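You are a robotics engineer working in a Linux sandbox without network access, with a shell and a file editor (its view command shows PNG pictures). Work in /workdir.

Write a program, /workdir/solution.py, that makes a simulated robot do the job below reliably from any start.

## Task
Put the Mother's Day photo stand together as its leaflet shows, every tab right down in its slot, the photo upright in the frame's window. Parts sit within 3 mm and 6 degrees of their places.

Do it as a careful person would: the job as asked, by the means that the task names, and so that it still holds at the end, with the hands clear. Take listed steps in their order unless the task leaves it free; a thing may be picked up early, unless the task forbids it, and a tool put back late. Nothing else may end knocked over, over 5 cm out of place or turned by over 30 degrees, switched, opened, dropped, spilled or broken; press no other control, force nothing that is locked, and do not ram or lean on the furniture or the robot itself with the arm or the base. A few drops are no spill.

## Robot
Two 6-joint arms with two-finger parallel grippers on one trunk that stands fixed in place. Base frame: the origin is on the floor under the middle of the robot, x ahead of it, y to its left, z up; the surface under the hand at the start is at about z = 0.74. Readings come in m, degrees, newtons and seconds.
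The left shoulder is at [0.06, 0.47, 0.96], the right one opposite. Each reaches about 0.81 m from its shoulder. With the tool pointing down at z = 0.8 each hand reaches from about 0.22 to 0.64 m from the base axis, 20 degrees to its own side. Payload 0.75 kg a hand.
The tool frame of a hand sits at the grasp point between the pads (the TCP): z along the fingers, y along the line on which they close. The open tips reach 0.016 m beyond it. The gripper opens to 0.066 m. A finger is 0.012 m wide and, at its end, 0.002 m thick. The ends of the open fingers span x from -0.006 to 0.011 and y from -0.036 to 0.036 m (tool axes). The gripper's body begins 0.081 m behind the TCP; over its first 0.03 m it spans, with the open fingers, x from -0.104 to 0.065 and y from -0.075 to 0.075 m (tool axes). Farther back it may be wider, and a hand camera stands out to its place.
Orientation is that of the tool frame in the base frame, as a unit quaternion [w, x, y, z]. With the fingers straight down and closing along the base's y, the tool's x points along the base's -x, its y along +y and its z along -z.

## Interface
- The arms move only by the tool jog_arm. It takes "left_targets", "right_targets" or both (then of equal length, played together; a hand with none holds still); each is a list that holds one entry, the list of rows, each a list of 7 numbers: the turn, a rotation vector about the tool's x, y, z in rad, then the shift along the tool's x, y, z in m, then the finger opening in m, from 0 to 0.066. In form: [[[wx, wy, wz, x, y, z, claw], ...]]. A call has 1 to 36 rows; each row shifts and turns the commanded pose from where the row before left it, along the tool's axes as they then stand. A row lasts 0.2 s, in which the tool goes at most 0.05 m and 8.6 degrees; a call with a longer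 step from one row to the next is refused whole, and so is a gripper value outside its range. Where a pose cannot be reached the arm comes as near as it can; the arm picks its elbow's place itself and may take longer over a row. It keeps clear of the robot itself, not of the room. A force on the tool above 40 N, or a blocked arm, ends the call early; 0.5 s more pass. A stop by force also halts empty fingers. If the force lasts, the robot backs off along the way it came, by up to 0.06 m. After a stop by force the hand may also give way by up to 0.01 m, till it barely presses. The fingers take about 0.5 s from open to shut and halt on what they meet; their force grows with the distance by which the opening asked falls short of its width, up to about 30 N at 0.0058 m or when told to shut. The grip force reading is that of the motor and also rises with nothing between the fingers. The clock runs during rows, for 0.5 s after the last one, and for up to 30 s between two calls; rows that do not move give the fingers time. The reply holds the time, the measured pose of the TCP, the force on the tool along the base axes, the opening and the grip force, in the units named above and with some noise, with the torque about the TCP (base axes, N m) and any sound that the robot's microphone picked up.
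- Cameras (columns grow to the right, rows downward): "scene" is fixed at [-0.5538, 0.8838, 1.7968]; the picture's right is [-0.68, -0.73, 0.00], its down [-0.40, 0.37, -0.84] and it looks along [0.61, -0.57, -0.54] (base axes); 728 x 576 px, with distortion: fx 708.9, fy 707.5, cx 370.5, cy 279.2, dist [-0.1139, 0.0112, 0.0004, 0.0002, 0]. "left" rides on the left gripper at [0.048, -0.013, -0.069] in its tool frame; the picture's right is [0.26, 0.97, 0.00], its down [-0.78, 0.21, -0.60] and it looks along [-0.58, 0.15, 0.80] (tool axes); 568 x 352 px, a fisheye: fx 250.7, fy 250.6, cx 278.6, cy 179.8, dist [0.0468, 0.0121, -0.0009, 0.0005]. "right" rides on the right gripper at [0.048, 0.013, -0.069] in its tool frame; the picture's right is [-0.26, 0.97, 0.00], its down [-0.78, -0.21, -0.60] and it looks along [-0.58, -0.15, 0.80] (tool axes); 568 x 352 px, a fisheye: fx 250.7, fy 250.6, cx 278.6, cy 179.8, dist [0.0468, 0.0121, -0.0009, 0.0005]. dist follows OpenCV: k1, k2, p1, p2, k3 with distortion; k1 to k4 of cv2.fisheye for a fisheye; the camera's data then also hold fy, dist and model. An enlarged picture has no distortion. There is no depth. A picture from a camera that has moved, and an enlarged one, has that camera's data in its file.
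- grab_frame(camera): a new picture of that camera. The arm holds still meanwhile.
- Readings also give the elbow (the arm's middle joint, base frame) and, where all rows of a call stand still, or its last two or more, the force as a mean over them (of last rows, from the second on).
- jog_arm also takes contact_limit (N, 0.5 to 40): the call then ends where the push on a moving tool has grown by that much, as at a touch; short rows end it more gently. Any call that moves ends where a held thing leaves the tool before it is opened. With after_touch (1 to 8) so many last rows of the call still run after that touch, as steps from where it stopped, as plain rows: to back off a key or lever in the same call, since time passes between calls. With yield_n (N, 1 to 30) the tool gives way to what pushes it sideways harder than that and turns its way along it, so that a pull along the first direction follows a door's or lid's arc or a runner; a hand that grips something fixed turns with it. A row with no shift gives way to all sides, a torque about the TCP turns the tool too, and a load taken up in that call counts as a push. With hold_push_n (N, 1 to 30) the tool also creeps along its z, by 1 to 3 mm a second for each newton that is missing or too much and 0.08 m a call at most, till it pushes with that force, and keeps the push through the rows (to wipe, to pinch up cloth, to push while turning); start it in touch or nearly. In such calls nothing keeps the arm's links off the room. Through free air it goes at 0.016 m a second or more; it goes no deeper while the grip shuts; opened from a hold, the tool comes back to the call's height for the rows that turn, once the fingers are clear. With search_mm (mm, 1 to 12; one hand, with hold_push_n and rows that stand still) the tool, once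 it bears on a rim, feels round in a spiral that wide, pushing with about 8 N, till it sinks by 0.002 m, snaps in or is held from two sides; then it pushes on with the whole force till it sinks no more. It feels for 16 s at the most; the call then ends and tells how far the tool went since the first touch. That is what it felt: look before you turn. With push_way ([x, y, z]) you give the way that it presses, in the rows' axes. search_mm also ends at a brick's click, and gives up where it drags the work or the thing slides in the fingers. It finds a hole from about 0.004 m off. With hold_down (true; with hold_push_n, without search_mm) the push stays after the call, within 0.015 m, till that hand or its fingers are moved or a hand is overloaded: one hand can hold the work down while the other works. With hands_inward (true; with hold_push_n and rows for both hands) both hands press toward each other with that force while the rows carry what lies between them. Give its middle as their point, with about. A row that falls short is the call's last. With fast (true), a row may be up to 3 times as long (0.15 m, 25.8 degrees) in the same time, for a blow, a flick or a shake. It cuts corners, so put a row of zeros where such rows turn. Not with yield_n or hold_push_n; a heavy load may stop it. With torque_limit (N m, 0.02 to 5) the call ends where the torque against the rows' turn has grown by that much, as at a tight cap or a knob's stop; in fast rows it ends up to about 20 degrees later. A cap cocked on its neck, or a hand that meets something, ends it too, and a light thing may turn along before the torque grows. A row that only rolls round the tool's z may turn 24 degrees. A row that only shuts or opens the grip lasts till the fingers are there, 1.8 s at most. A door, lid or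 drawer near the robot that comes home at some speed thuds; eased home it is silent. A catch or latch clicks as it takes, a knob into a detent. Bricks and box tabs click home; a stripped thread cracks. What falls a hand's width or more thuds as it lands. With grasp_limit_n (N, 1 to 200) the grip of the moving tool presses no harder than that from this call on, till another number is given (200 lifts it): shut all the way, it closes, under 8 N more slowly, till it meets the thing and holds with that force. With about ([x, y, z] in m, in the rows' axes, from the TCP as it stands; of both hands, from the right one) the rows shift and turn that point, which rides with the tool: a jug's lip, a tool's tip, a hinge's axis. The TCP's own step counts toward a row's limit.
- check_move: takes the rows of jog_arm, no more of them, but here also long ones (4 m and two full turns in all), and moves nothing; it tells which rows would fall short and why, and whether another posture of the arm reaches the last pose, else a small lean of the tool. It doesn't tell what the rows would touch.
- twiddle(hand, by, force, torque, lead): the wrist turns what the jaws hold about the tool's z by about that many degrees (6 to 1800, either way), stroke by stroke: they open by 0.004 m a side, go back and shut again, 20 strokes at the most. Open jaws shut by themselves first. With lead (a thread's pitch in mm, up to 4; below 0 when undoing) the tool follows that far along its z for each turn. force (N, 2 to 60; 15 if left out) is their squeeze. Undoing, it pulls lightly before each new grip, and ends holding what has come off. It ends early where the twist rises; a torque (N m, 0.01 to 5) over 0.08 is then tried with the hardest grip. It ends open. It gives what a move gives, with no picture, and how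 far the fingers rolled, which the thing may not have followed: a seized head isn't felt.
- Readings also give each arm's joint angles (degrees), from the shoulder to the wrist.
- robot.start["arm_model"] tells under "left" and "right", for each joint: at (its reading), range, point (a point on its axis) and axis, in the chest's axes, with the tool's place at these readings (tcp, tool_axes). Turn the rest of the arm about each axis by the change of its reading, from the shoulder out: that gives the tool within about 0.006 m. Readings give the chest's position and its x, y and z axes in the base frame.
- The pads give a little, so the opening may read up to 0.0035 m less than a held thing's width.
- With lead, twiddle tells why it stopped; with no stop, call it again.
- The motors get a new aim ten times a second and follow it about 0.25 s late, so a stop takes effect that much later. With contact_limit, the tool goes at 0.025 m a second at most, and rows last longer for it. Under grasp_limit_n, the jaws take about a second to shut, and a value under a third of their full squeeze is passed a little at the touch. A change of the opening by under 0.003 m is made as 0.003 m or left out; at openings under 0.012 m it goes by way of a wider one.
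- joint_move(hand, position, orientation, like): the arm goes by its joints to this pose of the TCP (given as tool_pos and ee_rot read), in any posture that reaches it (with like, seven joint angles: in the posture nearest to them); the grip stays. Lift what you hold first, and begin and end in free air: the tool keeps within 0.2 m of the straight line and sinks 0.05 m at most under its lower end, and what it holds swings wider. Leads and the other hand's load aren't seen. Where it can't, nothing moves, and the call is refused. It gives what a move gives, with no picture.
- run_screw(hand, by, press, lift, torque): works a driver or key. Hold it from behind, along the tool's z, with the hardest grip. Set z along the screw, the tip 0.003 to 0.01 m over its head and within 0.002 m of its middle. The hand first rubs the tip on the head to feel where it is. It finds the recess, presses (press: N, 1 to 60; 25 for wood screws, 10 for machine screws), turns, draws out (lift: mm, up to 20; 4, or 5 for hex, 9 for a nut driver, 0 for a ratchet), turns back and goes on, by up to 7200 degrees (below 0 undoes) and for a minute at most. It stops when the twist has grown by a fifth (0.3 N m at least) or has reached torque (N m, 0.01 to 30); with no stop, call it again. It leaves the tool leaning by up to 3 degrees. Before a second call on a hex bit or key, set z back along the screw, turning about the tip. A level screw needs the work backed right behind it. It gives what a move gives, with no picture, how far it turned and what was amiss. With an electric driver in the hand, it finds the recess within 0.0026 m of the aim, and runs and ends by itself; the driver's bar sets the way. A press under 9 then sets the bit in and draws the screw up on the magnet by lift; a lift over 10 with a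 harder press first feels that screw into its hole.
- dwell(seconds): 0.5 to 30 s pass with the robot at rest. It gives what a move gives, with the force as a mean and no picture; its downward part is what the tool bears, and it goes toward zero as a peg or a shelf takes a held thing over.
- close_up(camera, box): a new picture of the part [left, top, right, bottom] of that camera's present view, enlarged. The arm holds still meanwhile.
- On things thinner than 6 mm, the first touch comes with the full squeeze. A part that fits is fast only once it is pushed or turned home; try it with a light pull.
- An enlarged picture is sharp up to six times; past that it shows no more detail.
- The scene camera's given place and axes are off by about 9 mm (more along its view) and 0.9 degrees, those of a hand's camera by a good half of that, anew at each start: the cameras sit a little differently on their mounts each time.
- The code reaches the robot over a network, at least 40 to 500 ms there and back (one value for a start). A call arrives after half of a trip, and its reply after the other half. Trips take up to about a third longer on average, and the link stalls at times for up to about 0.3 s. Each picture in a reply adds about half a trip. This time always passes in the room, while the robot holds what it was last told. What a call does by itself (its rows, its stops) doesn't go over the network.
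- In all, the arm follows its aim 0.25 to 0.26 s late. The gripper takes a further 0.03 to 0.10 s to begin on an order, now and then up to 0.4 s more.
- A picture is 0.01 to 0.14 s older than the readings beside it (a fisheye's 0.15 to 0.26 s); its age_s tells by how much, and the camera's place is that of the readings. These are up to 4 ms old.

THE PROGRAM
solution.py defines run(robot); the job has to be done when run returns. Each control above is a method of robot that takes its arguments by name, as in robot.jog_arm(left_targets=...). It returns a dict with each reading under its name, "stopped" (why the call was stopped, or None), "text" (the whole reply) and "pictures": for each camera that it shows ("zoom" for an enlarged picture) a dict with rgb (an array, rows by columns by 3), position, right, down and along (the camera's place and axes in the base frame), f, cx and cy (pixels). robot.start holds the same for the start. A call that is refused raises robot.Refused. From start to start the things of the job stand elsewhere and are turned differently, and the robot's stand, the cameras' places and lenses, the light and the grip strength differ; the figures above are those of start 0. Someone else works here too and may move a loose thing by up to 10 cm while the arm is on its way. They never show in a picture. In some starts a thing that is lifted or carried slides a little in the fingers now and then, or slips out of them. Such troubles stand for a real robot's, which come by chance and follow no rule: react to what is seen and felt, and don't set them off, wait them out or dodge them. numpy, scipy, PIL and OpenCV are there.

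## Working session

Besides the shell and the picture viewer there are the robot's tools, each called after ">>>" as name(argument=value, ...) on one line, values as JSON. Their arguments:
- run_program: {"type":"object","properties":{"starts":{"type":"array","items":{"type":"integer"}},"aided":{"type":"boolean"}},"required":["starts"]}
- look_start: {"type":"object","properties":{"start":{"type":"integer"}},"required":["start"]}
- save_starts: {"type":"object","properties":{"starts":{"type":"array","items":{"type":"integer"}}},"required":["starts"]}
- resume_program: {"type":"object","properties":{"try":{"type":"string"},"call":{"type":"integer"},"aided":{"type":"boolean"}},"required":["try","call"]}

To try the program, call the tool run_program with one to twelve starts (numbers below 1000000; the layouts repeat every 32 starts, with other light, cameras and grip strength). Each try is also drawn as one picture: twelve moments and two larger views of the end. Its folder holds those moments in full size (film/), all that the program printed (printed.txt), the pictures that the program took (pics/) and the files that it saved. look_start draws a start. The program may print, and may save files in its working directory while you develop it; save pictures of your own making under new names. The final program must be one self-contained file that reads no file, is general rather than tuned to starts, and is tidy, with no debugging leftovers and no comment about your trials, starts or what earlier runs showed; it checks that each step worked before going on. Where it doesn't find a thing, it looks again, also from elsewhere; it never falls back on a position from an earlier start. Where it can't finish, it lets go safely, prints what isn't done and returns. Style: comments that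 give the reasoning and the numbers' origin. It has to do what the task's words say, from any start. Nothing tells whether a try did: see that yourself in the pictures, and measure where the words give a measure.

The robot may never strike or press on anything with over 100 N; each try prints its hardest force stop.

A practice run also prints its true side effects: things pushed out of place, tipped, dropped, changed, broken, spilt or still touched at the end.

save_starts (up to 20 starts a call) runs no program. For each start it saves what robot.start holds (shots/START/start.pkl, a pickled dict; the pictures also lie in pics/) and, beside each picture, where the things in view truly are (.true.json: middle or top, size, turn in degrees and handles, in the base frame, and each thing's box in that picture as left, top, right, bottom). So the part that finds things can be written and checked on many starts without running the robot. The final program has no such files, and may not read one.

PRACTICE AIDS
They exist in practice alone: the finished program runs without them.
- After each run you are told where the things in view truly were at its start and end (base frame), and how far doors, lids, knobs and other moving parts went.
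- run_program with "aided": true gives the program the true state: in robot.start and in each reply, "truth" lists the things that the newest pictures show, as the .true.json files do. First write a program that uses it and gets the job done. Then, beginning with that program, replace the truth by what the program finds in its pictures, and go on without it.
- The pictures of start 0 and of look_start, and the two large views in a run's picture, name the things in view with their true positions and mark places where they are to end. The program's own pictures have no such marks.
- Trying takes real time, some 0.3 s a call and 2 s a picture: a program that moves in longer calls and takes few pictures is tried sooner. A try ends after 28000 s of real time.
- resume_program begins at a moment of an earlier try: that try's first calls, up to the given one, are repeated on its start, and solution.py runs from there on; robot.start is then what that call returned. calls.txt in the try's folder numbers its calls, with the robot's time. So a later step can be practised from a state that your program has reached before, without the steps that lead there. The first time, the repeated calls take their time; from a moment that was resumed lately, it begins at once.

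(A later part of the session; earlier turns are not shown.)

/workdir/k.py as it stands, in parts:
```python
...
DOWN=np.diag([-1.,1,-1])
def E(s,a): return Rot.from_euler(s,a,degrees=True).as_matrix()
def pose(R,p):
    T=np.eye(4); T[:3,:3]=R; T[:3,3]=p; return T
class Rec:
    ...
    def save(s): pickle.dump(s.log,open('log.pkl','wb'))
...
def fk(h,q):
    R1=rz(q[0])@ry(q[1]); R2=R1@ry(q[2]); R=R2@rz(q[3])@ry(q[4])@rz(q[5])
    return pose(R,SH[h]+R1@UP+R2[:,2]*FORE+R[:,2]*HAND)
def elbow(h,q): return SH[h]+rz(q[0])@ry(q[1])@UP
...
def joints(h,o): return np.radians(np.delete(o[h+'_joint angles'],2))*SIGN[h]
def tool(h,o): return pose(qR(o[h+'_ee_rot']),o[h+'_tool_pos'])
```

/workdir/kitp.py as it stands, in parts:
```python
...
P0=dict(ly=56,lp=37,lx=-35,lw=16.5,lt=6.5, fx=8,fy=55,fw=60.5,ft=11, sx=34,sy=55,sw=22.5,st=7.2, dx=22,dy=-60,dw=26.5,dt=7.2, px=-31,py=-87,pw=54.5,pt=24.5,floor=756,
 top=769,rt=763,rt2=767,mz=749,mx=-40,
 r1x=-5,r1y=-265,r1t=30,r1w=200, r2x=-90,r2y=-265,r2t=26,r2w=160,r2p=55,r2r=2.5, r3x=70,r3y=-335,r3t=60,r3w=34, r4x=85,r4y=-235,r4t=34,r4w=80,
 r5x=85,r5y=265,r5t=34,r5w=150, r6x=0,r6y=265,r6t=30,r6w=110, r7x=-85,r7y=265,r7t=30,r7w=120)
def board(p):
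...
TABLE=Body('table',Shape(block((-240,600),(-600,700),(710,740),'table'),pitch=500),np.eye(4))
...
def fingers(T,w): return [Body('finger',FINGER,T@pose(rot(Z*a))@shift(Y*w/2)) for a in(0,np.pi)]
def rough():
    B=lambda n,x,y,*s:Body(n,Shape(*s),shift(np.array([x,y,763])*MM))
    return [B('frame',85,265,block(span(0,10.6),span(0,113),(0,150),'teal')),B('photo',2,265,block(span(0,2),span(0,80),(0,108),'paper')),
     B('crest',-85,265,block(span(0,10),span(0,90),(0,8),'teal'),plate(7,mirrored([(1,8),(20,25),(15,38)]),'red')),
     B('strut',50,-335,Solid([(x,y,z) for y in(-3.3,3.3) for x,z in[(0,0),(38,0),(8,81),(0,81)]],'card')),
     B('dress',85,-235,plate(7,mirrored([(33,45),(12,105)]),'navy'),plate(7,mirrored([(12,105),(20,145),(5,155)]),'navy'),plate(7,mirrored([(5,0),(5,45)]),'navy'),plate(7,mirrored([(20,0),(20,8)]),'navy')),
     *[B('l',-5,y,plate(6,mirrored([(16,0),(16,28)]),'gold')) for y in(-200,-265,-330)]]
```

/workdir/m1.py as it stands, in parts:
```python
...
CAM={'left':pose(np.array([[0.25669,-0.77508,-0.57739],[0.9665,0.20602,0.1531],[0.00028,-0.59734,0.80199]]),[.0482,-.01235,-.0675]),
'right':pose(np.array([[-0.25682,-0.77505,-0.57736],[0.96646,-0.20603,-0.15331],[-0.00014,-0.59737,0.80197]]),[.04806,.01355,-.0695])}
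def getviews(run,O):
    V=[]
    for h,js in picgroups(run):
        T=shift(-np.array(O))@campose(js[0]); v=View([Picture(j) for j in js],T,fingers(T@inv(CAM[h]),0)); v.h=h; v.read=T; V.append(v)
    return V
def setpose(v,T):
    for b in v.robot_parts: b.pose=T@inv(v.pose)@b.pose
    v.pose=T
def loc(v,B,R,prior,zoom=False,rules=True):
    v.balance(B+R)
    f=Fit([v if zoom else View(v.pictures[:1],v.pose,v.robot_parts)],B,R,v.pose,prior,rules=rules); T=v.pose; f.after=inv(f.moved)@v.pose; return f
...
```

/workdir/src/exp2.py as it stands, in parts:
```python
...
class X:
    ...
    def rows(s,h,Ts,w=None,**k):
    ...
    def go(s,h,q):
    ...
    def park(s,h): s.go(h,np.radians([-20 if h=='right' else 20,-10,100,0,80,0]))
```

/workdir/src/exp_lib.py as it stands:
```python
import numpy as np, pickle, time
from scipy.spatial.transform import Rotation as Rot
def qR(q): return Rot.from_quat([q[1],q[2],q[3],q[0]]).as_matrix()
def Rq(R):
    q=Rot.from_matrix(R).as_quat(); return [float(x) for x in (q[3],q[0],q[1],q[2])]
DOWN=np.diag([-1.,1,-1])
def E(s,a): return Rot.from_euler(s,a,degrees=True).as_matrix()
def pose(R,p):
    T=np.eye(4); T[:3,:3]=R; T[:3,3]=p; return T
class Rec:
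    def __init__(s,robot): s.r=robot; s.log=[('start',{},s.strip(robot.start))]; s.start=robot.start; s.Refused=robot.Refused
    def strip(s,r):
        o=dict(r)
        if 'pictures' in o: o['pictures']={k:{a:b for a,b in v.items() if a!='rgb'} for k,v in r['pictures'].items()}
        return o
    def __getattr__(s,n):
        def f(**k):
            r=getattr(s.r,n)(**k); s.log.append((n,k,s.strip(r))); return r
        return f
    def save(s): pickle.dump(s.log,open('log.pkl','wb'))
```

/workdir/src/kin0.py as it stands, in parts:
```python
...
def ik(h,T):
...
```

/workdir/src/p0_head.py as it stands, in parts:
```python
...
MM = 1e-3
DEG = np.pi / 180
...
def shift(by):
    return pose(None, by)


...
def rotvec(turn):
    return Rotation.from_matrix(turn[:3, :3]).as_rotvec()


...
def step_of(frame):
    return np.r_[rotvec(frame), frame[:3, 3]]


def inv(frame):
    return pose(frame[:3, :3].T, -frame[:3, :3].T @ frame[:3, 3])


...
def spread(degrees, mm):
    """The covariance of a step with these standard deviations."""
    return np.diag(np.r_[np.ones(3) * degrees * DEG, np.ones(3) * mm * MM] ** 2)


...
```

>>> run_program(starts=[0,6,11], aided=true)

```text
start 0: the program ran to its end; ended at 648 s after 245 calls; force stops 0; side effects: none; picture: runs/009_start0/film.png
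truly, at the start (base frame, m): pocket frame middle [0.587, 0.259, 0.831], turned -90.0 degrees; mounted photo middle [0.504, 0.259, 0.81], turned -90.0 degrees; heart crest middle [0.417, 0.259, 0.779], turned -90.0 degrees; sloping strut middle [0.571, -0.341, 0.799], turned -90.0 degrees; navy dress form middle [0.587, -0.241, 0.84], turned -90.0 degrees; little sun hat middle [0.399, -0.004, 0.757], turned -91.0 degrees; letter m middle [0.497, -0.206, 0.772], turned -90.0 degrees; letter o middle [0.497, -0.336, 0.773], turned -90.0 degrees; letter m middle [0.497, -0.271, 0.772], turned -90.0 degrees; matchbox planter middle [0.342, -0.16, 0.763], turned 150.0 degrees; short paper rose middle [0.538, -0.162, 0.758], turned 113.0 degrees; short paper rose middle [0.363, -0.051, 0.758], turned 59.0 degrees; tall paper rose middle [0.376, -0.331, 0.755], turned -25.0 degrees; photo stand project board middle [0.462, -0.006, 0.753], turned -90.0 degrees; slotted base middle [0.502, -0.006, 0.759], turned -90.0 degrees
truly, at the end (base frame, m): pocket frame middle [0.587, 0.259, 0.831], turned -90.0 degrees; mounted photo middle [0.504, 0.259, 0.81], turned -90.0 degrees; heart crest middle [0.417, 0.259, 0.779], turned -90.0 degrees; sloping strut middle [0.571, -0.341, 0.799], turned -90.0 degrees; navy dress form middle [0.587, -0.241, 0.84], turned -90.0 degrees; little sun hat middle [0.399, -0.004, 0.757], turned -91.0 degrees; letter m middle [0.497, -0.206, 0.772], turned -90.0 degrees; letter o middle [0.497, -0.336, 0.773], turned -90.0 degrees; letter m middle [0.497, -0.271, 0.772], turned -90.0 degrees; matchbox planter middle [0.342, -0.16, 0.763], turned 150.0 degrees; short paper rose middle [0.538, -0.162, 0.758], turned 113.0 degrees; short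 paper rose middle [0.363, -0.051, 0.758], turned 59.0 degrees; tall paper rose middle [0.376, -0.331, 0.755], turned -25.0 degrees; photo stand project board middle [0.462, -0.006, 0.753], turned -90.0 degrees; slotted base middle [0.502, -0.006, 0.759], turned -90.0 degrees; cardboard base middle [0.618, 0.458, 0.745], turned 93.0 degrees

start 6: the program ran to its end; ended at 721 s after 251 calls; force stops 0; side effects: none; picture: runs/009_start6/film.png
truly, at the start (base frame, m): pocket frame middle [0.537, 0.259, 0.831], turned -90.0 degrees; mounted photo middle [0.454, 0.259, 0.81], turned -90.0 degrees; heart crest middle [0.367, 0.259, 0.779], turned -90.0 degrees; sloping strut middle [0.521, -0.341, 0.799], turned -90.0 degrees; navy dress form middle [0.537, -0.241, 0.84], turned -90.0 degrees; little sun hat middle [0.554, -0.055, 0.757], turned 179.0 degrees; letter m middle [0.447, -0.206, 0.772], turned -90.0 degrees; letter o middle [0.447, -0.336, 0.773], turned -90.0 degrees; letter m middle [0.447, -0.271, 0.772], turned -90.0 degrees; matchbox planter middle [0.311, -0.16, 0.763], turned 175.0 degrees; short paper rose middle [0.491, -0.204, 0.758], turned -46.0 degrees; short paper rose middle [0.295, 0.042, 0.758], turned -25.0 degrees; tall paper rose middle [0.403, -0.328, 0.755], turned 167.0 degrees; slotted base middle [0.452, -0.006, 0.759], turned -90.0 degrees; photo stand project board middle [0.412, -0.006, 0.753], turned -90.0 degrees; photo stand leaflet middle [0.724, 0.027, 0.873], turned -97.0 degrees
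truly, at the end (base frame, m): pocket frame middle [0.537, 0.259, 0.831], turned -90.0 degrees; mounted photo middle [0.454, 0.259, 0.81], turned -90.0 degrees; heart crest middle [0.367, 0.259, 0.779], turned -90.0 degrees; sloping strut middle [0.521, -0.341, 0.799], turned -90.0 degrees; navy dress form middle [0.537, -0.241, 0.84], turned -90.0 degrees; little sun hat middle [0.554, -0.055, 0.757], turned 179.0 degrees; letter m middle [0.447, -0.206, 0.772], turned -90.0 degrees; letter o middle [0.447, -0.336, 0.773], turned -90.0 degrees; letter m middle [0.447, -0.271, 0.772], turned -90.0 degrees; matchbox planter middle [0.311, -0.16, 0.763], turned 175.0 degrees; short paper rose middle [0.491, -0.204, 0.758], turned -46.0 degrees; short paper rose middle [0.295, 0.042, 0.758], turned -25.0 degrees; tall paper rose middle [0.403, -0.328, 0.755], turned 167.0 degrees; slotted base middle [0.452, -0.006, 0.759], turned -90.0 degrees; photo stand project board middle [0.412, -0.006, 0.753], turned -90.0 degrees; photo stand leaflet middle [0.724, 0.027, 0.873], turned -97.0 degrees

start 11: the program ran to its end; ended at 671 s after 245 calls; force stops 0; side effects: none; picture: runs/009_start11/film.png
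truly, at the start (base frame, m): pocket frame middle [0.587, 0.259, 0.831], turned -90.0 degrees; mounted photo middle [0.504, 0.259, 0.81], turned -90.0 degrees; heart crest middle [0.417, 0.259, 0.779], turned -90.0 degrees; sloping strut middle [0.571, -0.341, 0.799], turned -90.0 degrees; navy dress form middle [0.587, -0.241, 0.84], turned -90.0 degrees; little sun hat middle [0.342, 0.141, 0.757], turned -81.0 degrees; letter m middle [0.497, -0.206, 0.772], turned -90.0 degrees; letter o middle [0.497, -0.336, 0.773], turned -90.0 degrees; letter m middle [0.497, -0.271, 0.772], turned -90.0 degrees; matchbox planter middle [0.388, -0.016, 0.763], turned -147.0 degrees; short paper rose middle [0.381, 0.052, 0.758], turned -94.0 degrees; short paper rose middle [0.594, -0.027, 0.758], turned -14.0 degrees; tall paper rose middle [0.622, -0.254, 0.755], turned 164.0 degrees; photo stand project board middle [0.462, -0.006, 0.753], turned -90.0 degrees; slotted base middle [0.502, -0.006, 0.759], turned -90.0 degrees; photo stand leaflet middle [0.773, -0.104, 0.873], turned -85.0 degrees
truly, at the end (base frame, m): pocket frame middle [0.587, 0.259, 0.831], turned -90.0 degrees; mounted photo middle [0.504, 0.259, 0.81], turned -90.0 degrees; heart crest middle [0.417, 0.259, 0.779], turned -90.0 degrees; sloping strut middle [0.571, -0.341, 0.799], turned -90.0 degrees; navy dress form middle [0.587, -0.241, 0.84], turned -90.0 degrees; little sun hat middle [0.342, 0.141, 0.757], turned -81.0 degrees; letter m middle [0.497, -0.206, 0.772], turned -90.0 degrees; letter o middle [0.497, -0.336, 0.773], turned -90.0 degrees; letter m middle [0.497, -0.271, 0.772], turned -90.0 degrees; matchbox planter middle [0.388, -0.016, 0.763], turned -147.0 degrees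; short paper rose middle [0.381, 0.052, 0.758], turned -94.0 degrees; short paper rose middle [0.594, -0.027, 0.758], turned -14.0 degrees; tall paper rose middle [0.622, -0.254, 0.755], turned 164.0 degrees; photo stand project board middle [0.462, -0.006, 0.753], turned -90.0 degrees; slotted base middle [0.502, -0.006, 0.759], turned -90.0 degrees; cardboard base middle [0.608, 0.492, 0.745], turned 87.0 degrees
```

```bash
cd /workdir; ls runs
```

```text
002_start1
004_start2
005_start2
006_start2
007_start7
008_start25
009_start0
009_start11
009_start6
```

```bash
cd /workdir; ls -l --time-style=full-iso runs/009*/film.png | cut -c30-; cat > m7.py <<'EOF'
exec(open('m1.py').read())
import k as K
B=board(P0); R=rough()+[TABLE]; h='right'
def qread(o):
    q0=K.joints(h,o); T=K.tool(h,o)
    f=lambda q:np.r_[(q-q0)/(.03*DEG),(K.fk(h,q)[:3,3]-T[:3,3])/5e-5,rotvec(K.fk(h,q)[:3,:3].T@T[:3,:3])/(.04*DEG),(K.elbow(h,q)-o[h+'_elbow'])/3e-4]
    return least_squares(f,q0).x
out={}
for s,O in [(0,[.502,-.006,0]),(6,[.452,-.006,0]),(11,[.502,-.006,0])]:
    run=f'runs/009_start{s}'; V=getviews(run,O); log=pickle.load(open(run+'/log.pkl','rb')); i=0; D=[]; C=[]
    for n,k,o in log:
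        if 'right_tool_pos' in o: last=o; lk=k
        if 'q' in k: C.append((k['name'],k['q'],qread(o),o))
        if n=='grab_frame':
            v=V[i]; i+=1; v.robot_parts=fingers(v.pose@inv(CAM[h]),last['right_width'])
            setpose(v,loc(v,B+R[:1],R[1:],spread(3,7),rules=False).after); f=loc(v,B+R[:1],R[1:],spread(.7,3)); setpose(v,f.after)
            D.append(dict(name=k['name'],q=qread(last),qc=lk.get('q'),T=shift(O)@v.pose,read=shift(O)@v.read,info=f.info,share=f.share,n=f.count))
    out[s]=(D,C)
pickle.dump(out,open('sysid.pkl','wb'))
EOF
python3 m7.py; cat > m8.py <<'EOF'
exec(open('m1.py').read())
import k as K
h='right'; U=np.r_[[DEG]*3,[MM]*3]
out=pickle.load(open('sysid.pkl','rb'))
def jac(q): return np.array([step_of(inv(K.fk(h,q)@CAM[h])@K.fk(h,q+e*1e-5)@CAM[h])/1e-5 for e in np.eye(6)]).T
for s,(D,C) in out.items():
    print('==',s,'share',np.percentile([d['share'] for d in D],[0,10,50]),'q0',C[0][1]/DEG)
    print('cam vs fk std',np.std([step_of(inv(K.fk(h,d['q'])@CAM[h])@d['read'])/U for d in D],0))
    bk=[d for d in D if d['name']=='back']
    print('sag',np.array([(bk[2*j]['q'][j]+bk[2*j+1]['q'][j])/2-bk[0]['qc'][j] for j in range(6)])/DEG,'half band',np.array([(bk[2*j]['q'][j]-bk[2*j+1]['q'][j])/2 for j in range(6)])/DEG)
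    er=[np.linalg.solve(jac(d['q']),step_of(inv(d['read'])@d['T'])) for d in bk]
    print('backlash',np.array([(er[2*j]-er[2*j+1])[j] for j in range(6)])/DEG)
    for nm in ('d1.5_20','d1.0_20','d1.0_10'):
        c=[x for x in C if x[0]==nm]; e=np.array([x[2]-x[1] for x in c])/DEG; p=np.array([K.fk(h,x[2])[:3,3]-K.fk(h,x[1])[:3,3] for x in c])/MM
        print(nm,e.mean(0),e.std(0),p.std(0))
    dd=[d for d in D if d['name']=='dith']; print('true-read std in dither',np.std([step_of(inv(d['read'])@d['T'])/U for d in dd],0))
    if s!=11:
      for j in range(6):
        c=[x for x in C if x[0]==f's{j}']; print(j,np.array([x[2][j]-x[1][j] for x in c])/DEG)
EOF
python3 m8.py
```

```text
550 1970-01-01 00:00:00.000000000 +0000 runs/009_start0/film.png
943 1970-01-01 00:00:00.000000000 +0000 runs/009_start11/film.png
043 1970-01-01 00:00:00.000000000 +0000 runs/009_start6/film.png
== 0 share [0.64 0.73 0.79] q0 [ 38.34  49.3   48.45  21.02  67.54 -57.24]
cam vs fk std [0.04 0.04 0.03 0.11 0.16 0.13]
sag [ 0.01  1.35  0.51 -0.05  0.08 -0.13] half band [0.17 1.35 0.59 0.23 0.43 0.11]
backlash [ 0.    0.2   0.11  0.04 -0.1  -0.09]
d1.5_20 [-0.13  1.46  0.62 -0.21  0.14 -0.24] [0.02 0.28 0.11 0.05 0.15 0.08] [0.33 0.42 3.17]
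d1.0_20 [-0.14  1.84  0.13 -0.29  0.32 -0.11] [0.04 0.41 0.18 0.03 0.16 0.04] [0.63 0.67 4.94]
d1.0_10 [-0.08  1.91  0.08 -0.27  0.39 -0.18] [0.04 0.26 0.23 0.06 0.15 0.1 ] [0.81 0.44 3.11]
true-read std in dither [0.01 0.03 0.04 0.08 0.13 0.11]
0 [-0.12 -0.18 -0.24 -0.3  -0.33 -0.33 -0.32 -0.26 -0.29 -0.25]
1 [2.05 2.19 2.33 2.47 2.62 2.77 2.75 2.74 2.89 3.01]
2 [0.33 0.2  0.1  0.68 0.62 0.53 0.43 0.33 0.4  0.29]
3 [-0.39 -0.49 -0.59 -0.68 -0.22 -0.29 -0.39 -0.49 -0.59 -0.69]
4 [-0.41 -0.51 -0.61 -0.71  0.02 -0.35 -0.63 -0.73 -0.93 -0.1 ]
5 [-0.23 -0.35 -0.45 -0.58 -0.7  -0.82 -0.17 -0.29 -0.41 -0.53]
== 6 share [0.71 0.79 0.81] q0 [ 41.73  39.57  66.54  21.7   58.55 -57.19]
cam vs fk std [0.04 0.04 0.03 0.13 0.12 0.17]
sag [ 0.04  1.72  0.23 -0.17  0.    0.17] half band [0.05 1.38 0.37 0.2  0.32 0.15]
backlash [ 0.    0.01 -0.07 -0.07  0.02 -0.03]
d1.5_20 [ 0.17  1.53  0.09 -0.24  0.02  0.21] [0.05 0.21 0.21 0.05 0.12 0.12] [0.43 0.68 1.49]
d1.0_20 [ 0.13  1.86  0.13 -0.21 -0.04  0.22] [0.03 0.32 0.14 0.11 0.13 0.24] [0.45 0.48 2.89]
d1.0_10 [ 0.15  1.84  0.31 -0.19 -0.03  0.08] [0.03 0.16 0.21 0.11 0.22 0.15] [0.7  0.11 1.18]
true-read std in dither [0.02 0.01 0.01 0.08 0.1  0.09]
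0 [ 0.12  0.07  0.03 -0.02  0.17  0.1   0.13  0.08  0.17  0.11]
1 [1.99 2.11 2.27 2.43 2.6  2.74 2.9  3.   3.14 3.01]
2 [ 0.1   0.05  0.15  0.11 -0.   -0.14 -0.26 -0.05 -0.17 -0.27]
3 [-0.49 -0.59 -0.27 -0.37 -0.47 -0.57 -0.67 -0.77 -0.28 -0.39]
4 [ 0.28  0.19  0.08 -0.28  0.08 -0.02 -0.12 -0.22 -0.32 -0.42]
5 [0.41 0.29 0.39 0.26 0.14 0.52 0.4  0.28 0.16 0.37]
== 11 share [0.5  0.61 0.74] q0 [ 38.34  49.3   48.45  21.02  67.54 -57.24]
cam vs fk std [0.05 0.05 0.05 0.13 0.15 0.13]
sag [-0.11  1.76  0.82 -0.06  0.49  0.06] half band [0.1  1.47 0.18 0.26 0.06 0.51]
backlash [ 0.01  0.02  0.08 -0.    0.4  -0.07]
d1.5_20 [-0.2   1.59 -0.18 -0.21  0.49 -0.04] [0.08 0.23 0.33 0.12 0.23 0.14] [0.81 0.49 2.4 ]
d1.0_20 [-0.13  2.08 -0.24 -0.32  0.39 -0.01] [0.06 0.41 0.55 0.08 0.44 0.16] [1.21 0.53 6.66]
d1.0_10 [-0.09  2.21 -0.23 -0.27  0.41  0.  ] [0.07 0.26 0.22 0.11 0.21 0.13] [1.01 0.48 3.  ]
true-read std in dither [0.03 0.03 0.04 0.15 0.32 0.23]
```

```bash
cd /workdir; cat > src/e5.py <<'EOF'
def run(robot):
    x=X(robot); B=x.c('slotted base'); h='right'; rng=np.random.default_rng(1)
    x.park('left')
    def mark(n): x.r.log[-1][1]['name']=n
    def cmd(qs,n):
        x.rows(h,[fk(h,q) for q in qs]); mark(n); x.r.log[-1][1]['q']=qs[-1]
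    q0=ik(h,pose(E('z',90)@E('y',-25)@DOWN,B+[0,-.03,.10]))[0]; x.go(h,q0)
    A=np.radians([1,-4,-2,1.8,2.2,2])
    for nm,prof in (('step',[1,1,1,0]),('two',[1,1,1,.5,0]),('big',[1.6,1.6,1.6,0]),('big2',[2,2,2,1,0]),('quick',[1,0]),('slow',[1,1,.75,.5,.25,0])):
      for i in range(10):
        q=ik(h,pose(fk(h,q0)[:3,:3],fk(h,q0)[:3,3]+rng.uniform(-.002,.002,3)*(i>2)))[0]
        cmd([q+A*k for k in prof],nm)
        if nm=='step': cmd([q],'rest')
    for j in range(6):
        cmd([q0+A*k for k in [1,1,1,0,0]],'x')
        for k in range(8):
            q=q0.copy(); q[j]-=np.sign(A[j])*np.radians(.1)*(k+1); p=q.copy(); p[j]-=np.sign(A[j])*np.radians([.25,.3,.6,.6,.8,.8][j]); cmd([p,q,q],f'p{j}')
    x.r.save()
EOF
cat src/exp_lib.py src/kin0.py src/exp2.py src/e5.py > solution.py
cat > m9.py <<'EOF'
exec(open('m1.py').read())
import k as K,sys
h='right'
def qread(o):
    q0=K.joints(h,o); T=K.tool(h,o)
    f=lambda q:np.r_[(q-q0)/(.03*DEG),(K.fk(h,q)[:3,3]-T[:3,3])/1e-4,rotvec(K.fk(h,q)[:3,:3].T@T[:3,:3])/(.04*DEG),(K.elbow(h,q)-o[h+'_elbow'])/3e-4]
    return least_squares(f,q0).x
for run in sorted(glob.glob(f'runs/{sys.argv[1]}_*')):
    C=[(k['name'],k['q'],qread(o),o) for n,k,o in pickle.load(open(run+'/log.pkl','rb')) if 'q' in k]
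    print(run)
    for nm in dict.fromkeys(c[0] for c in C):
        c=[x for x in C if x[0]==nm]; e=np.array([x[2]-x[1] for x in c])/DEG; p=np.array([K.fk(h,x[2])[:3,3]-K.fk(h,x[1])[:3,3] for x in c])/MM
        if nm[0]=='p': print(nm,e[:,int(nm[1])])
        else: print(nm,e.mean(0),e.std(0),p.std(0),p[:3].std(0))
EOF
```

```text
(no output)
```

>>> run_program(starts=[0,11], aided=true)

```text
start 0: the program crashed; ended at 30 s after 7 calls; force stops 0; side effects: none; picture: runs/010_start0/film.png
truly, at the start (base frame, m): pocket frame middle [0.587, 0.259, 0.831], turned -90.0 degrees; mounted photo middle [0.504, 0.259, 0.81], turned -90.0 degrees; heart crest middle [0.417, 0.259, 0.779], turned -90.0 degrees; sloping strut middle [0.571, -0.341, 0.799], turned -90.0 degrees; navy dress form middle [0.587, -0.241, 0.84], turned -90.0 degrees; little sun hat middle [0.399, -0.004, 0.757], turned -91.0 degrees; letter m middle [0.497, -0.206, 0.772], turned -90.0 degrees; letter o middle [0.497, -0.336, 0.773], turned -90.0 degrees; letter m middle [0.497, -0.271, 0.772], turned -90.0 degrees; matchbox planter middle [0.342, -0.16, 0.763], turned 150.0 degrees; short paper rose middle [0.538, -0.162, 0.758], turned 113.0 degrees; short paper rose middle [0.363, -0.051, 0.758], turned 59.0 degrees; tall paper rose middle [0.376, -0.331, 0.755], turned -25.0 degrees; photo stand project board middle [0.462, -0.006, 0.753], turned -90.0 degrees; slotted base middle [0.502, -0.006, 0.759], turned -90.0 degrees
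truly, at the end (base frame, m): pocket frame middle [0.587, 0.259, 0.831], turned -90.0 degrees; mounted photo middle [0.504, 0.259, 0.81], turned -90.0 degrees; heart crest middle [0.417, 0.259, 0.779], turned -90.0 degrees; sloping strut middle [0.571, -0.341, 0.799], turned -90.0 degrees; navy dress form middle [0.587, -0.241, 0.84], turned -90.0 degrees; little sun hat middle [0.399, -0.004, 0.757], turned -91.0 degrees; letter m middle [0.497, -0.206, 0.772], turned -90.0 degrees; letter o middle [0.497, -0.336, 0.773], turned -90.0 degrees; letter m middle [0.497, -0.271, 0.772], turned -90.0 degrees; matchbox planter middle [0.342, -0.16, 0.763], turned 150.0 degrees; short paper rose middle [0.538, -0.162, 0.758], turned 113.0 degrees; short paper rose middle [0.363, -0.051, 0.758], turned 59.0 degrees; tall paper rose middle [0.376, -0.331, 0.755], turned -25.0 degrees; slotted base middle [0.502, -0.006, 0.759], turned -90.0 degrees; photo stand project board middle [0.462, -0.006, 0.753], turned -90.0 degrees; photo stand leaflet middle [0.789, -0.055, 0.873], turned -84.0 degrees
Traceback (most recent call last):
  File "solution.py", line 121, in run
    cmd([q+A*k for k in prof],nm)
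    ~~~^^^^^^^^^^^^^^^^^^^^^^^^^^
  File "solution.py", line 115, in cmd
    x.rows(h,[fk(h,q) for q in qs]); mark(n); x.r.log[-1][1]['q']=qs[-1]
    ~~~~~~^^^^^^^^^^^^^^^^^^^^^^^^^
  File "solution.py", line 74, in rows
    s.o=s.r.jog_arm(**{h+'_targets':[rows]},**k)
        ~~~~~~~~~~~^^^^^^^^^^^^^^^^^^^^^^^^^^^^^
  File "solution.py", line 18, in f
    r=getattr(s.r,n)(**k); s.log.append((n,k,s.strip(r))); return r
Refused: row 1 steps farther than a row can; nothing moved

start 11: the program crashed; ended at 29 s after 7 calls; force stops 0; side effects: none; picture: runs/010_start11/film.png
truly, at the start (base frame, m): pocket frame middle [0.587, 0.259, 0.831], turned -90.0 degrees; mounted photo middle [0.504, 0.259, 0.81], turned -90.0 degrees; heart crest middle [0.417, 0.259, 0.779], turned -90.0 degrees; sloping strut middle [0.571, -0.341, 0.799], turned -90.0 degrees; navy dress form middle [0.587, -0.241, 0.84], turned -90.0 degrees; little sun hat middle [0.342, 0.141, 0.757], turned -81.0 degrees; letter m middle [0.497, -0.206, 0.772], turned -90.0 degrees; letter o middle [0.497, -0.336, 0.773], turned -90.0 degrees; letter m middle [0.497, -0.271, 0.772], turned -90.0 degrees; matchbox planter middle [0.388, -0.016, 0.763], turned -147.0 degrees; short paper rose middle [0.381, 0.052, 0.758], turned -94.0 degrees; short paper rose middle [0.594, -0.027, 0.758], turned -14.0 degrees; tall paper rose middle [0.622, -0.254, 0.755], turned 164.0 degrees; photo stand project board middle [0.462, -0.006, 0.753], turned -90.0 degrees; slotted base middle [0.502, -0.006, 0.759], turned -90.0 degrees; photo stand leaflet middle [0.773, -0.104, 0.873], turned -85.0 degrees
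truly, at the end (base frame, m): pocket frame middle [0.587, 0.259, 0.831], turned -90.0 degrees; mounted photo middle [0.504, 0.259, 0.81], turned -90.0 degrees; heart crest middle [0.417, 0.259, 0.779], turned -90.0 degrees; sloping strut middle [0.571, -0.341, 0.799], turned -90.0 degrees; navy dress form middle [0.587, -0.241, 0.84], turned -90.0 degrees; little sun hat middle [0.342, 0.141, 0.757], turned -81.0 degrees; letter m middle [0.497, -0.206, 0.772], turned -90.0 degrees; letter o middle [0.497, -0.336, 0.773], turned -90.0 degrees; letter m middle [0.497, -0.271, 0.772], turned -90.0 degrees; matchbox planter middle [0.388, -0.016, 0.763], turned -147.0 degrees; short paper rose middle [0.381, 0.052, 0.758], turned -94.0 degrees; short paper rose middle [0.594, -0.027, 0.758], turned -14.0 degrees; tall paper rose middle [0.622, -0.254, 0.755], turned 164.0 degrees; slotted base middle [0.502, -0.006, 0.759], turned -90.0 degrees; photo stand project board middle [0.462, -0.006, 0.753], turned -90.0 degrees; photo stand leaflet middle [0.773, -0.104, 0.873], turned -85.0 degrees
Traceback (most recent call last):
  File "solution.py", line 121, in run
    cmd([q+A*k for k in prof],nm)
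    ~~~^^^^^^^^^^^^^^^^^^^^^^^^^^
  File "solution.py", line 115, in cmd
    x.rows(h,[fk(h,q) for q in qs]); mark(n); x.r.log[-1][1]['q']=qs[-1]
    ~~~~~~^^^^^^^^^^^^^^^^^^^^^^^^^
  File "solution.py", line 74, in rows
    s.o=s.r.jog_arm(**{h+'_targets':[rows]},**k)
        ~~~~~~~~~~~^^^^^^^^^^^^^^^^^^^^^^^^^^^^^
  File "solution.py", line 18, in f
    r=getattr(s.r,n)(**k); s.log.append((n,k,s.strip(r))); return r
Refused: row 1 steps farther than a row can; nothing moved
```

```bash
cd /workdir; python3 m9.py 010
```

```text
Traceback (most recent call last):
  File "/workdir/m9.py", line 9, in <module>
    C=[(k['name'],k['q'],qread(o),o) for n,k,o in pickle.load(open(run+'/log.pkl','rb')) if 'q' in k]
                                                              ~~~~^^^^^^^^^^^^^^^^^^^^^
FileNotFoundError: [Errno 2] No such file or directory: 'runs/010_start0/log.pkl'
```

```bash
cd /workdir; python3 - <<'EOF'
s=open('src/e5.py').read()
a=s.index("(('step'"); b=s.index(":\n      for i")
s=s[:a]+"(('step',[.5,1,1,1,.5,0]),('big',[.7,1.4,1.4,1.4,.7,0]),('big3',[.7,1.4,2.1,2.1,1.4,.7,0]),('last',[.5,1,1,1,.7,0]),('slow',[.5,1,1,.75,.5,.25,0]))"+s[b:]
open('src/e5.py','w').write(s)
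EOF
cat src/exp_lib.py src/kin0.py src/exp2.py src/e5.py > solution.py
```

```text
(no output)
```

>>> run_program(starts=[0,11], aided=true)

```text
start 0: the program crashed; ended at 141 s after 67 calls; force stops 0; side effects: none; picture: runs/011_start0/film.png
truly, at the start (base frame, m): pocket frame middle [0.587, 0.259, 0.831], turned -90.0 degrees; mounted photo middle [0.504, 0.259, 0.81], turned -90.0 degrees; heart crest middle [0.417, 0.259, 0.779], turned -90.0 degrees; sloping strut middle [0.571, -0.341, 0.799], turned -90.0 degrees; navy dress form middle [0.587, -0.241, 0.84], turned -90.0 degrees; little sun hat middle [0.399, -0.004, 0.757], turned -91.0 degrees; letter m middle [0.497, -0.206, 0.772], turned -90.0 degrees; letter o middle [0.497, -0.336, 0.773], turned -90.0 degrees; letter m middle [0.497, -0.271, 0.772], turned -90.0 degrees; matchbox planter middle [0.342, -0.16, 0.763], turned 150.0 degrees; short paper rose middle [0.538, -0.162, 0.758], turned 113.0 degrees; short paper rose middle [0.363, -0.051, 0.758], turned 59.0 degrees; tall paper rose middle [0.376, -0.331, 0.755], turned -25.0 degrees; photo stand project board middle [0.462, -0.006, 0.753], turned -90.0 degrees; slotted base middle [0.502, -0.006, 0.759], turned -90.0 degrees
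truly, at the end (base frame, m): pocket frame middle [0.587, 0.259, 0.831], turned -90.0 degrees; mounted photo middle [0.504, 0.259, 0.81], turned -90.0 degrees; heart crest middle [0.417, 0.259, 0.779], turned -90.0 degrees; sloping strut middle [0.571, -0.341, 0.799], turned -90.0 degrees; navy dress form middle [0.587, -0.241, 0.84], turned -90.0 degrees; little sun hat middle [0.399, -0.004, 0.757], turned -91.0 degrees; letter m middle [0.497, -0.206, 0.772], turned -90.0 degrees; letter o middle [0.497, -0.336, 0.773], turned -90.0 degrees; letter m middle [0.497, -0.271, 0.772], turned -90.0 degrees; matchbox planter middle [0.342, -0.16, 0.763], turned 150.0 degrees; short paper rose middle [0.538, -0.162, 0.758], turned 113.0 degrees; short paper rose middle [0.363, -0.051, 0.758], turned 59.0 degrees; tall paper rose middle [0.376, -0.331, 0.755], turned -25.0 degrees; slotted base middle [0.502, -0.006, 0.759], turned -90.0 degrees; photo stand project board middle [0.462, -0.006, 0.753], turned -90.0 degrees; photo stand leaflet middle [0.789, -0.055, 0.873], turned -84.0 degrees
Traceback (most recent call last):
  File "solution.py", line 124, in run
    cmd([q0+A*k for k in [1,1,1,0,0]],'x')
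    ~~~^^^^^^^^^^^^^^^^^^^^^^^^^^^^^^^^^^^
  File "solution.py", line 115, in cmd
    x.rows(h,[fk(h,q) for q in qs]); mark(n); x.r.log[-1][1]['q']=qs[-1]
    ~~~~~~^^^^^^^^^^^^^^^^^^^^^^^^^
  File "solution.py", line 74, in rows
    s.o=s.r.jog_arm(**{h+'_targets':[rows]},**k)
        ~~~~~~~~~~~^^^^^^^^^^^^^^^^^^^^^^^^^^^^^
  File "solution.py", line 18, in f
    r=getattr(s.r,n)(**k); s.log.append((n,k,s.strip(r))); return r
Refused: row 1 steps farther than a row can; nothing moved

start 11: the program crashed; ended at 144 s after 67 calls; force stops 0; side effects: none; picture: runs/011_start11/film.png
truly, at the start (base frame, m): pocket frame middle [0.587, 0.259, 0.831], turned -90.0 degrees; mounted photo middle [0.504, 0.259, 0.81], turned -90.0 degrees; heart crest middle [0.417, 0.259, 0.779], turned -90.0 degrees; sloping strut middle [0.571, -0.341, 0.799], turned -90.0 degrees; navy dress form middle [0.587, -0.241, 0.84], turned -90.0 degrees; little sun hat middle [0.342, 0.141, 0.757], turned -81.0 degrees; letter m middle [0.497, -0.206, 0.772], turned -90.0 degrees; letter o middle [0.497, -0.336, 0.773], turned -90.0 degrees; letter m middle [0.497, -0.271, 0.772], turned -90.0 degrees; matchbox planter middle [0.388, -0.016, 0.763], turned -147.0 degrees; short paper rose middle [0.381, 0.052, 0.758], turned -94.0 degrees; short paper rose middle [0.594, -0.027, 0.758], turned -14.0 degrees; tall paper rose middle [0.622, -0.254, 0.755], turned 164.0 degrees; photo stand project board middle [0.462, -0.006, 0.753], turned -90.0 degrees; slotted base middle [0.502, -0.006, 0.759], turned -90.0 degrees; photo stand leaflet middle [0.773, -0.104, 0.873], turned -85.0 degrees
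truly, at the end (base frame, m): pocket frame middle [0.587, 0.259, 0.831], turned -90.0 degrees; mounted photo middle [0.504, 0.259, 0.81], turned -90.0 degrees; heart crest middle [0.417, 0.259, 0.779], turned -90.0 degrees; sloping strut middle [0.571, -0.341, 0.799], turned -90.0 degrees; navy dress form middle [0.587, -0.241, 0.84], turned -90.0 degrees; little sun hat middle [0.342, 0.141, 0.757], turned -81.0 degrees; letter m middle [0.497, -0.206, 0.772], turned -90.0 degrees; letter o middle [0.497, -0.336, 0.773], turned -90.0 degrees; letter m middle [0.497, -0.271, 0.772], turned -90.0 degrees; matchbox planter middle [0.388, -0.016, 0.763], turned -147.0 degrees; short paper rose middle [0.381, 0.052, 0.758], turned -94.0 degrees; short paper rose middle [0.594, -0.027, 0.758], turned -14.0 degrees; tall paper rose middle [0.622, -0.254, 0.755], turned 164.0 degrees; slotted base middle [0.502, -0.006, 0.759], turned -90.0 degrees; photo stand project board middle [0.462, -0.006, 0.753], turned -90.0 degrees; photo stand leaflet middle [0.773, -0.104, 0.873], turned -85.0 degrees
Traceback (most recent call last):
  File "solution.py", line 124, in run
    cmd([q0+A*k for k in [1,1,1,0,0]],'x')
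    ~~~^^^^^^^^^^^^^^^^^^^^^^^^^^^^^^^^^^^
  File "solution.py", line 115, in cmd
    x.rows(h,[fk(h,q) for q in qs]); mark(n); x.r.log[-1][1]['q']=qs[-1]
    ~~~~~~^^^^^^^^^^^^^^^^^^^^^^^^^
  File "solution.py", line 74, in rows
    s.o=s.r.jog_arm(**{h+'_targets':[rows]},**k)
        ~~~~~~~~~~~^^^^^^^^^^^^^^^^^^^^^^^^^^^^^
  File "solution.py", line 18, in f
    r=getattr(s.r,n)(**k); s.log.append((n,k,s.strip(r))); return r
Refused: row 1 steps farther than a row can; nothing moved
```

```bash
cd /workdir; python3 m9.py 011
```

```text
Traceback (most recent call last):
  File "/workdir/m9.py", line 9, in <module>
    C=[(k['name'],k['q'],qread(o),o) for n,k,o in pickle.load(open(run+'/log.pkl','rb')) if 'q' in k]
                                                              ~~~~^^^^^^^^^^^^^^^^^^^^^
FileNotFoundError: [Errno 2] No such file or directory: 'runs/011_start0/log.pkl'
```

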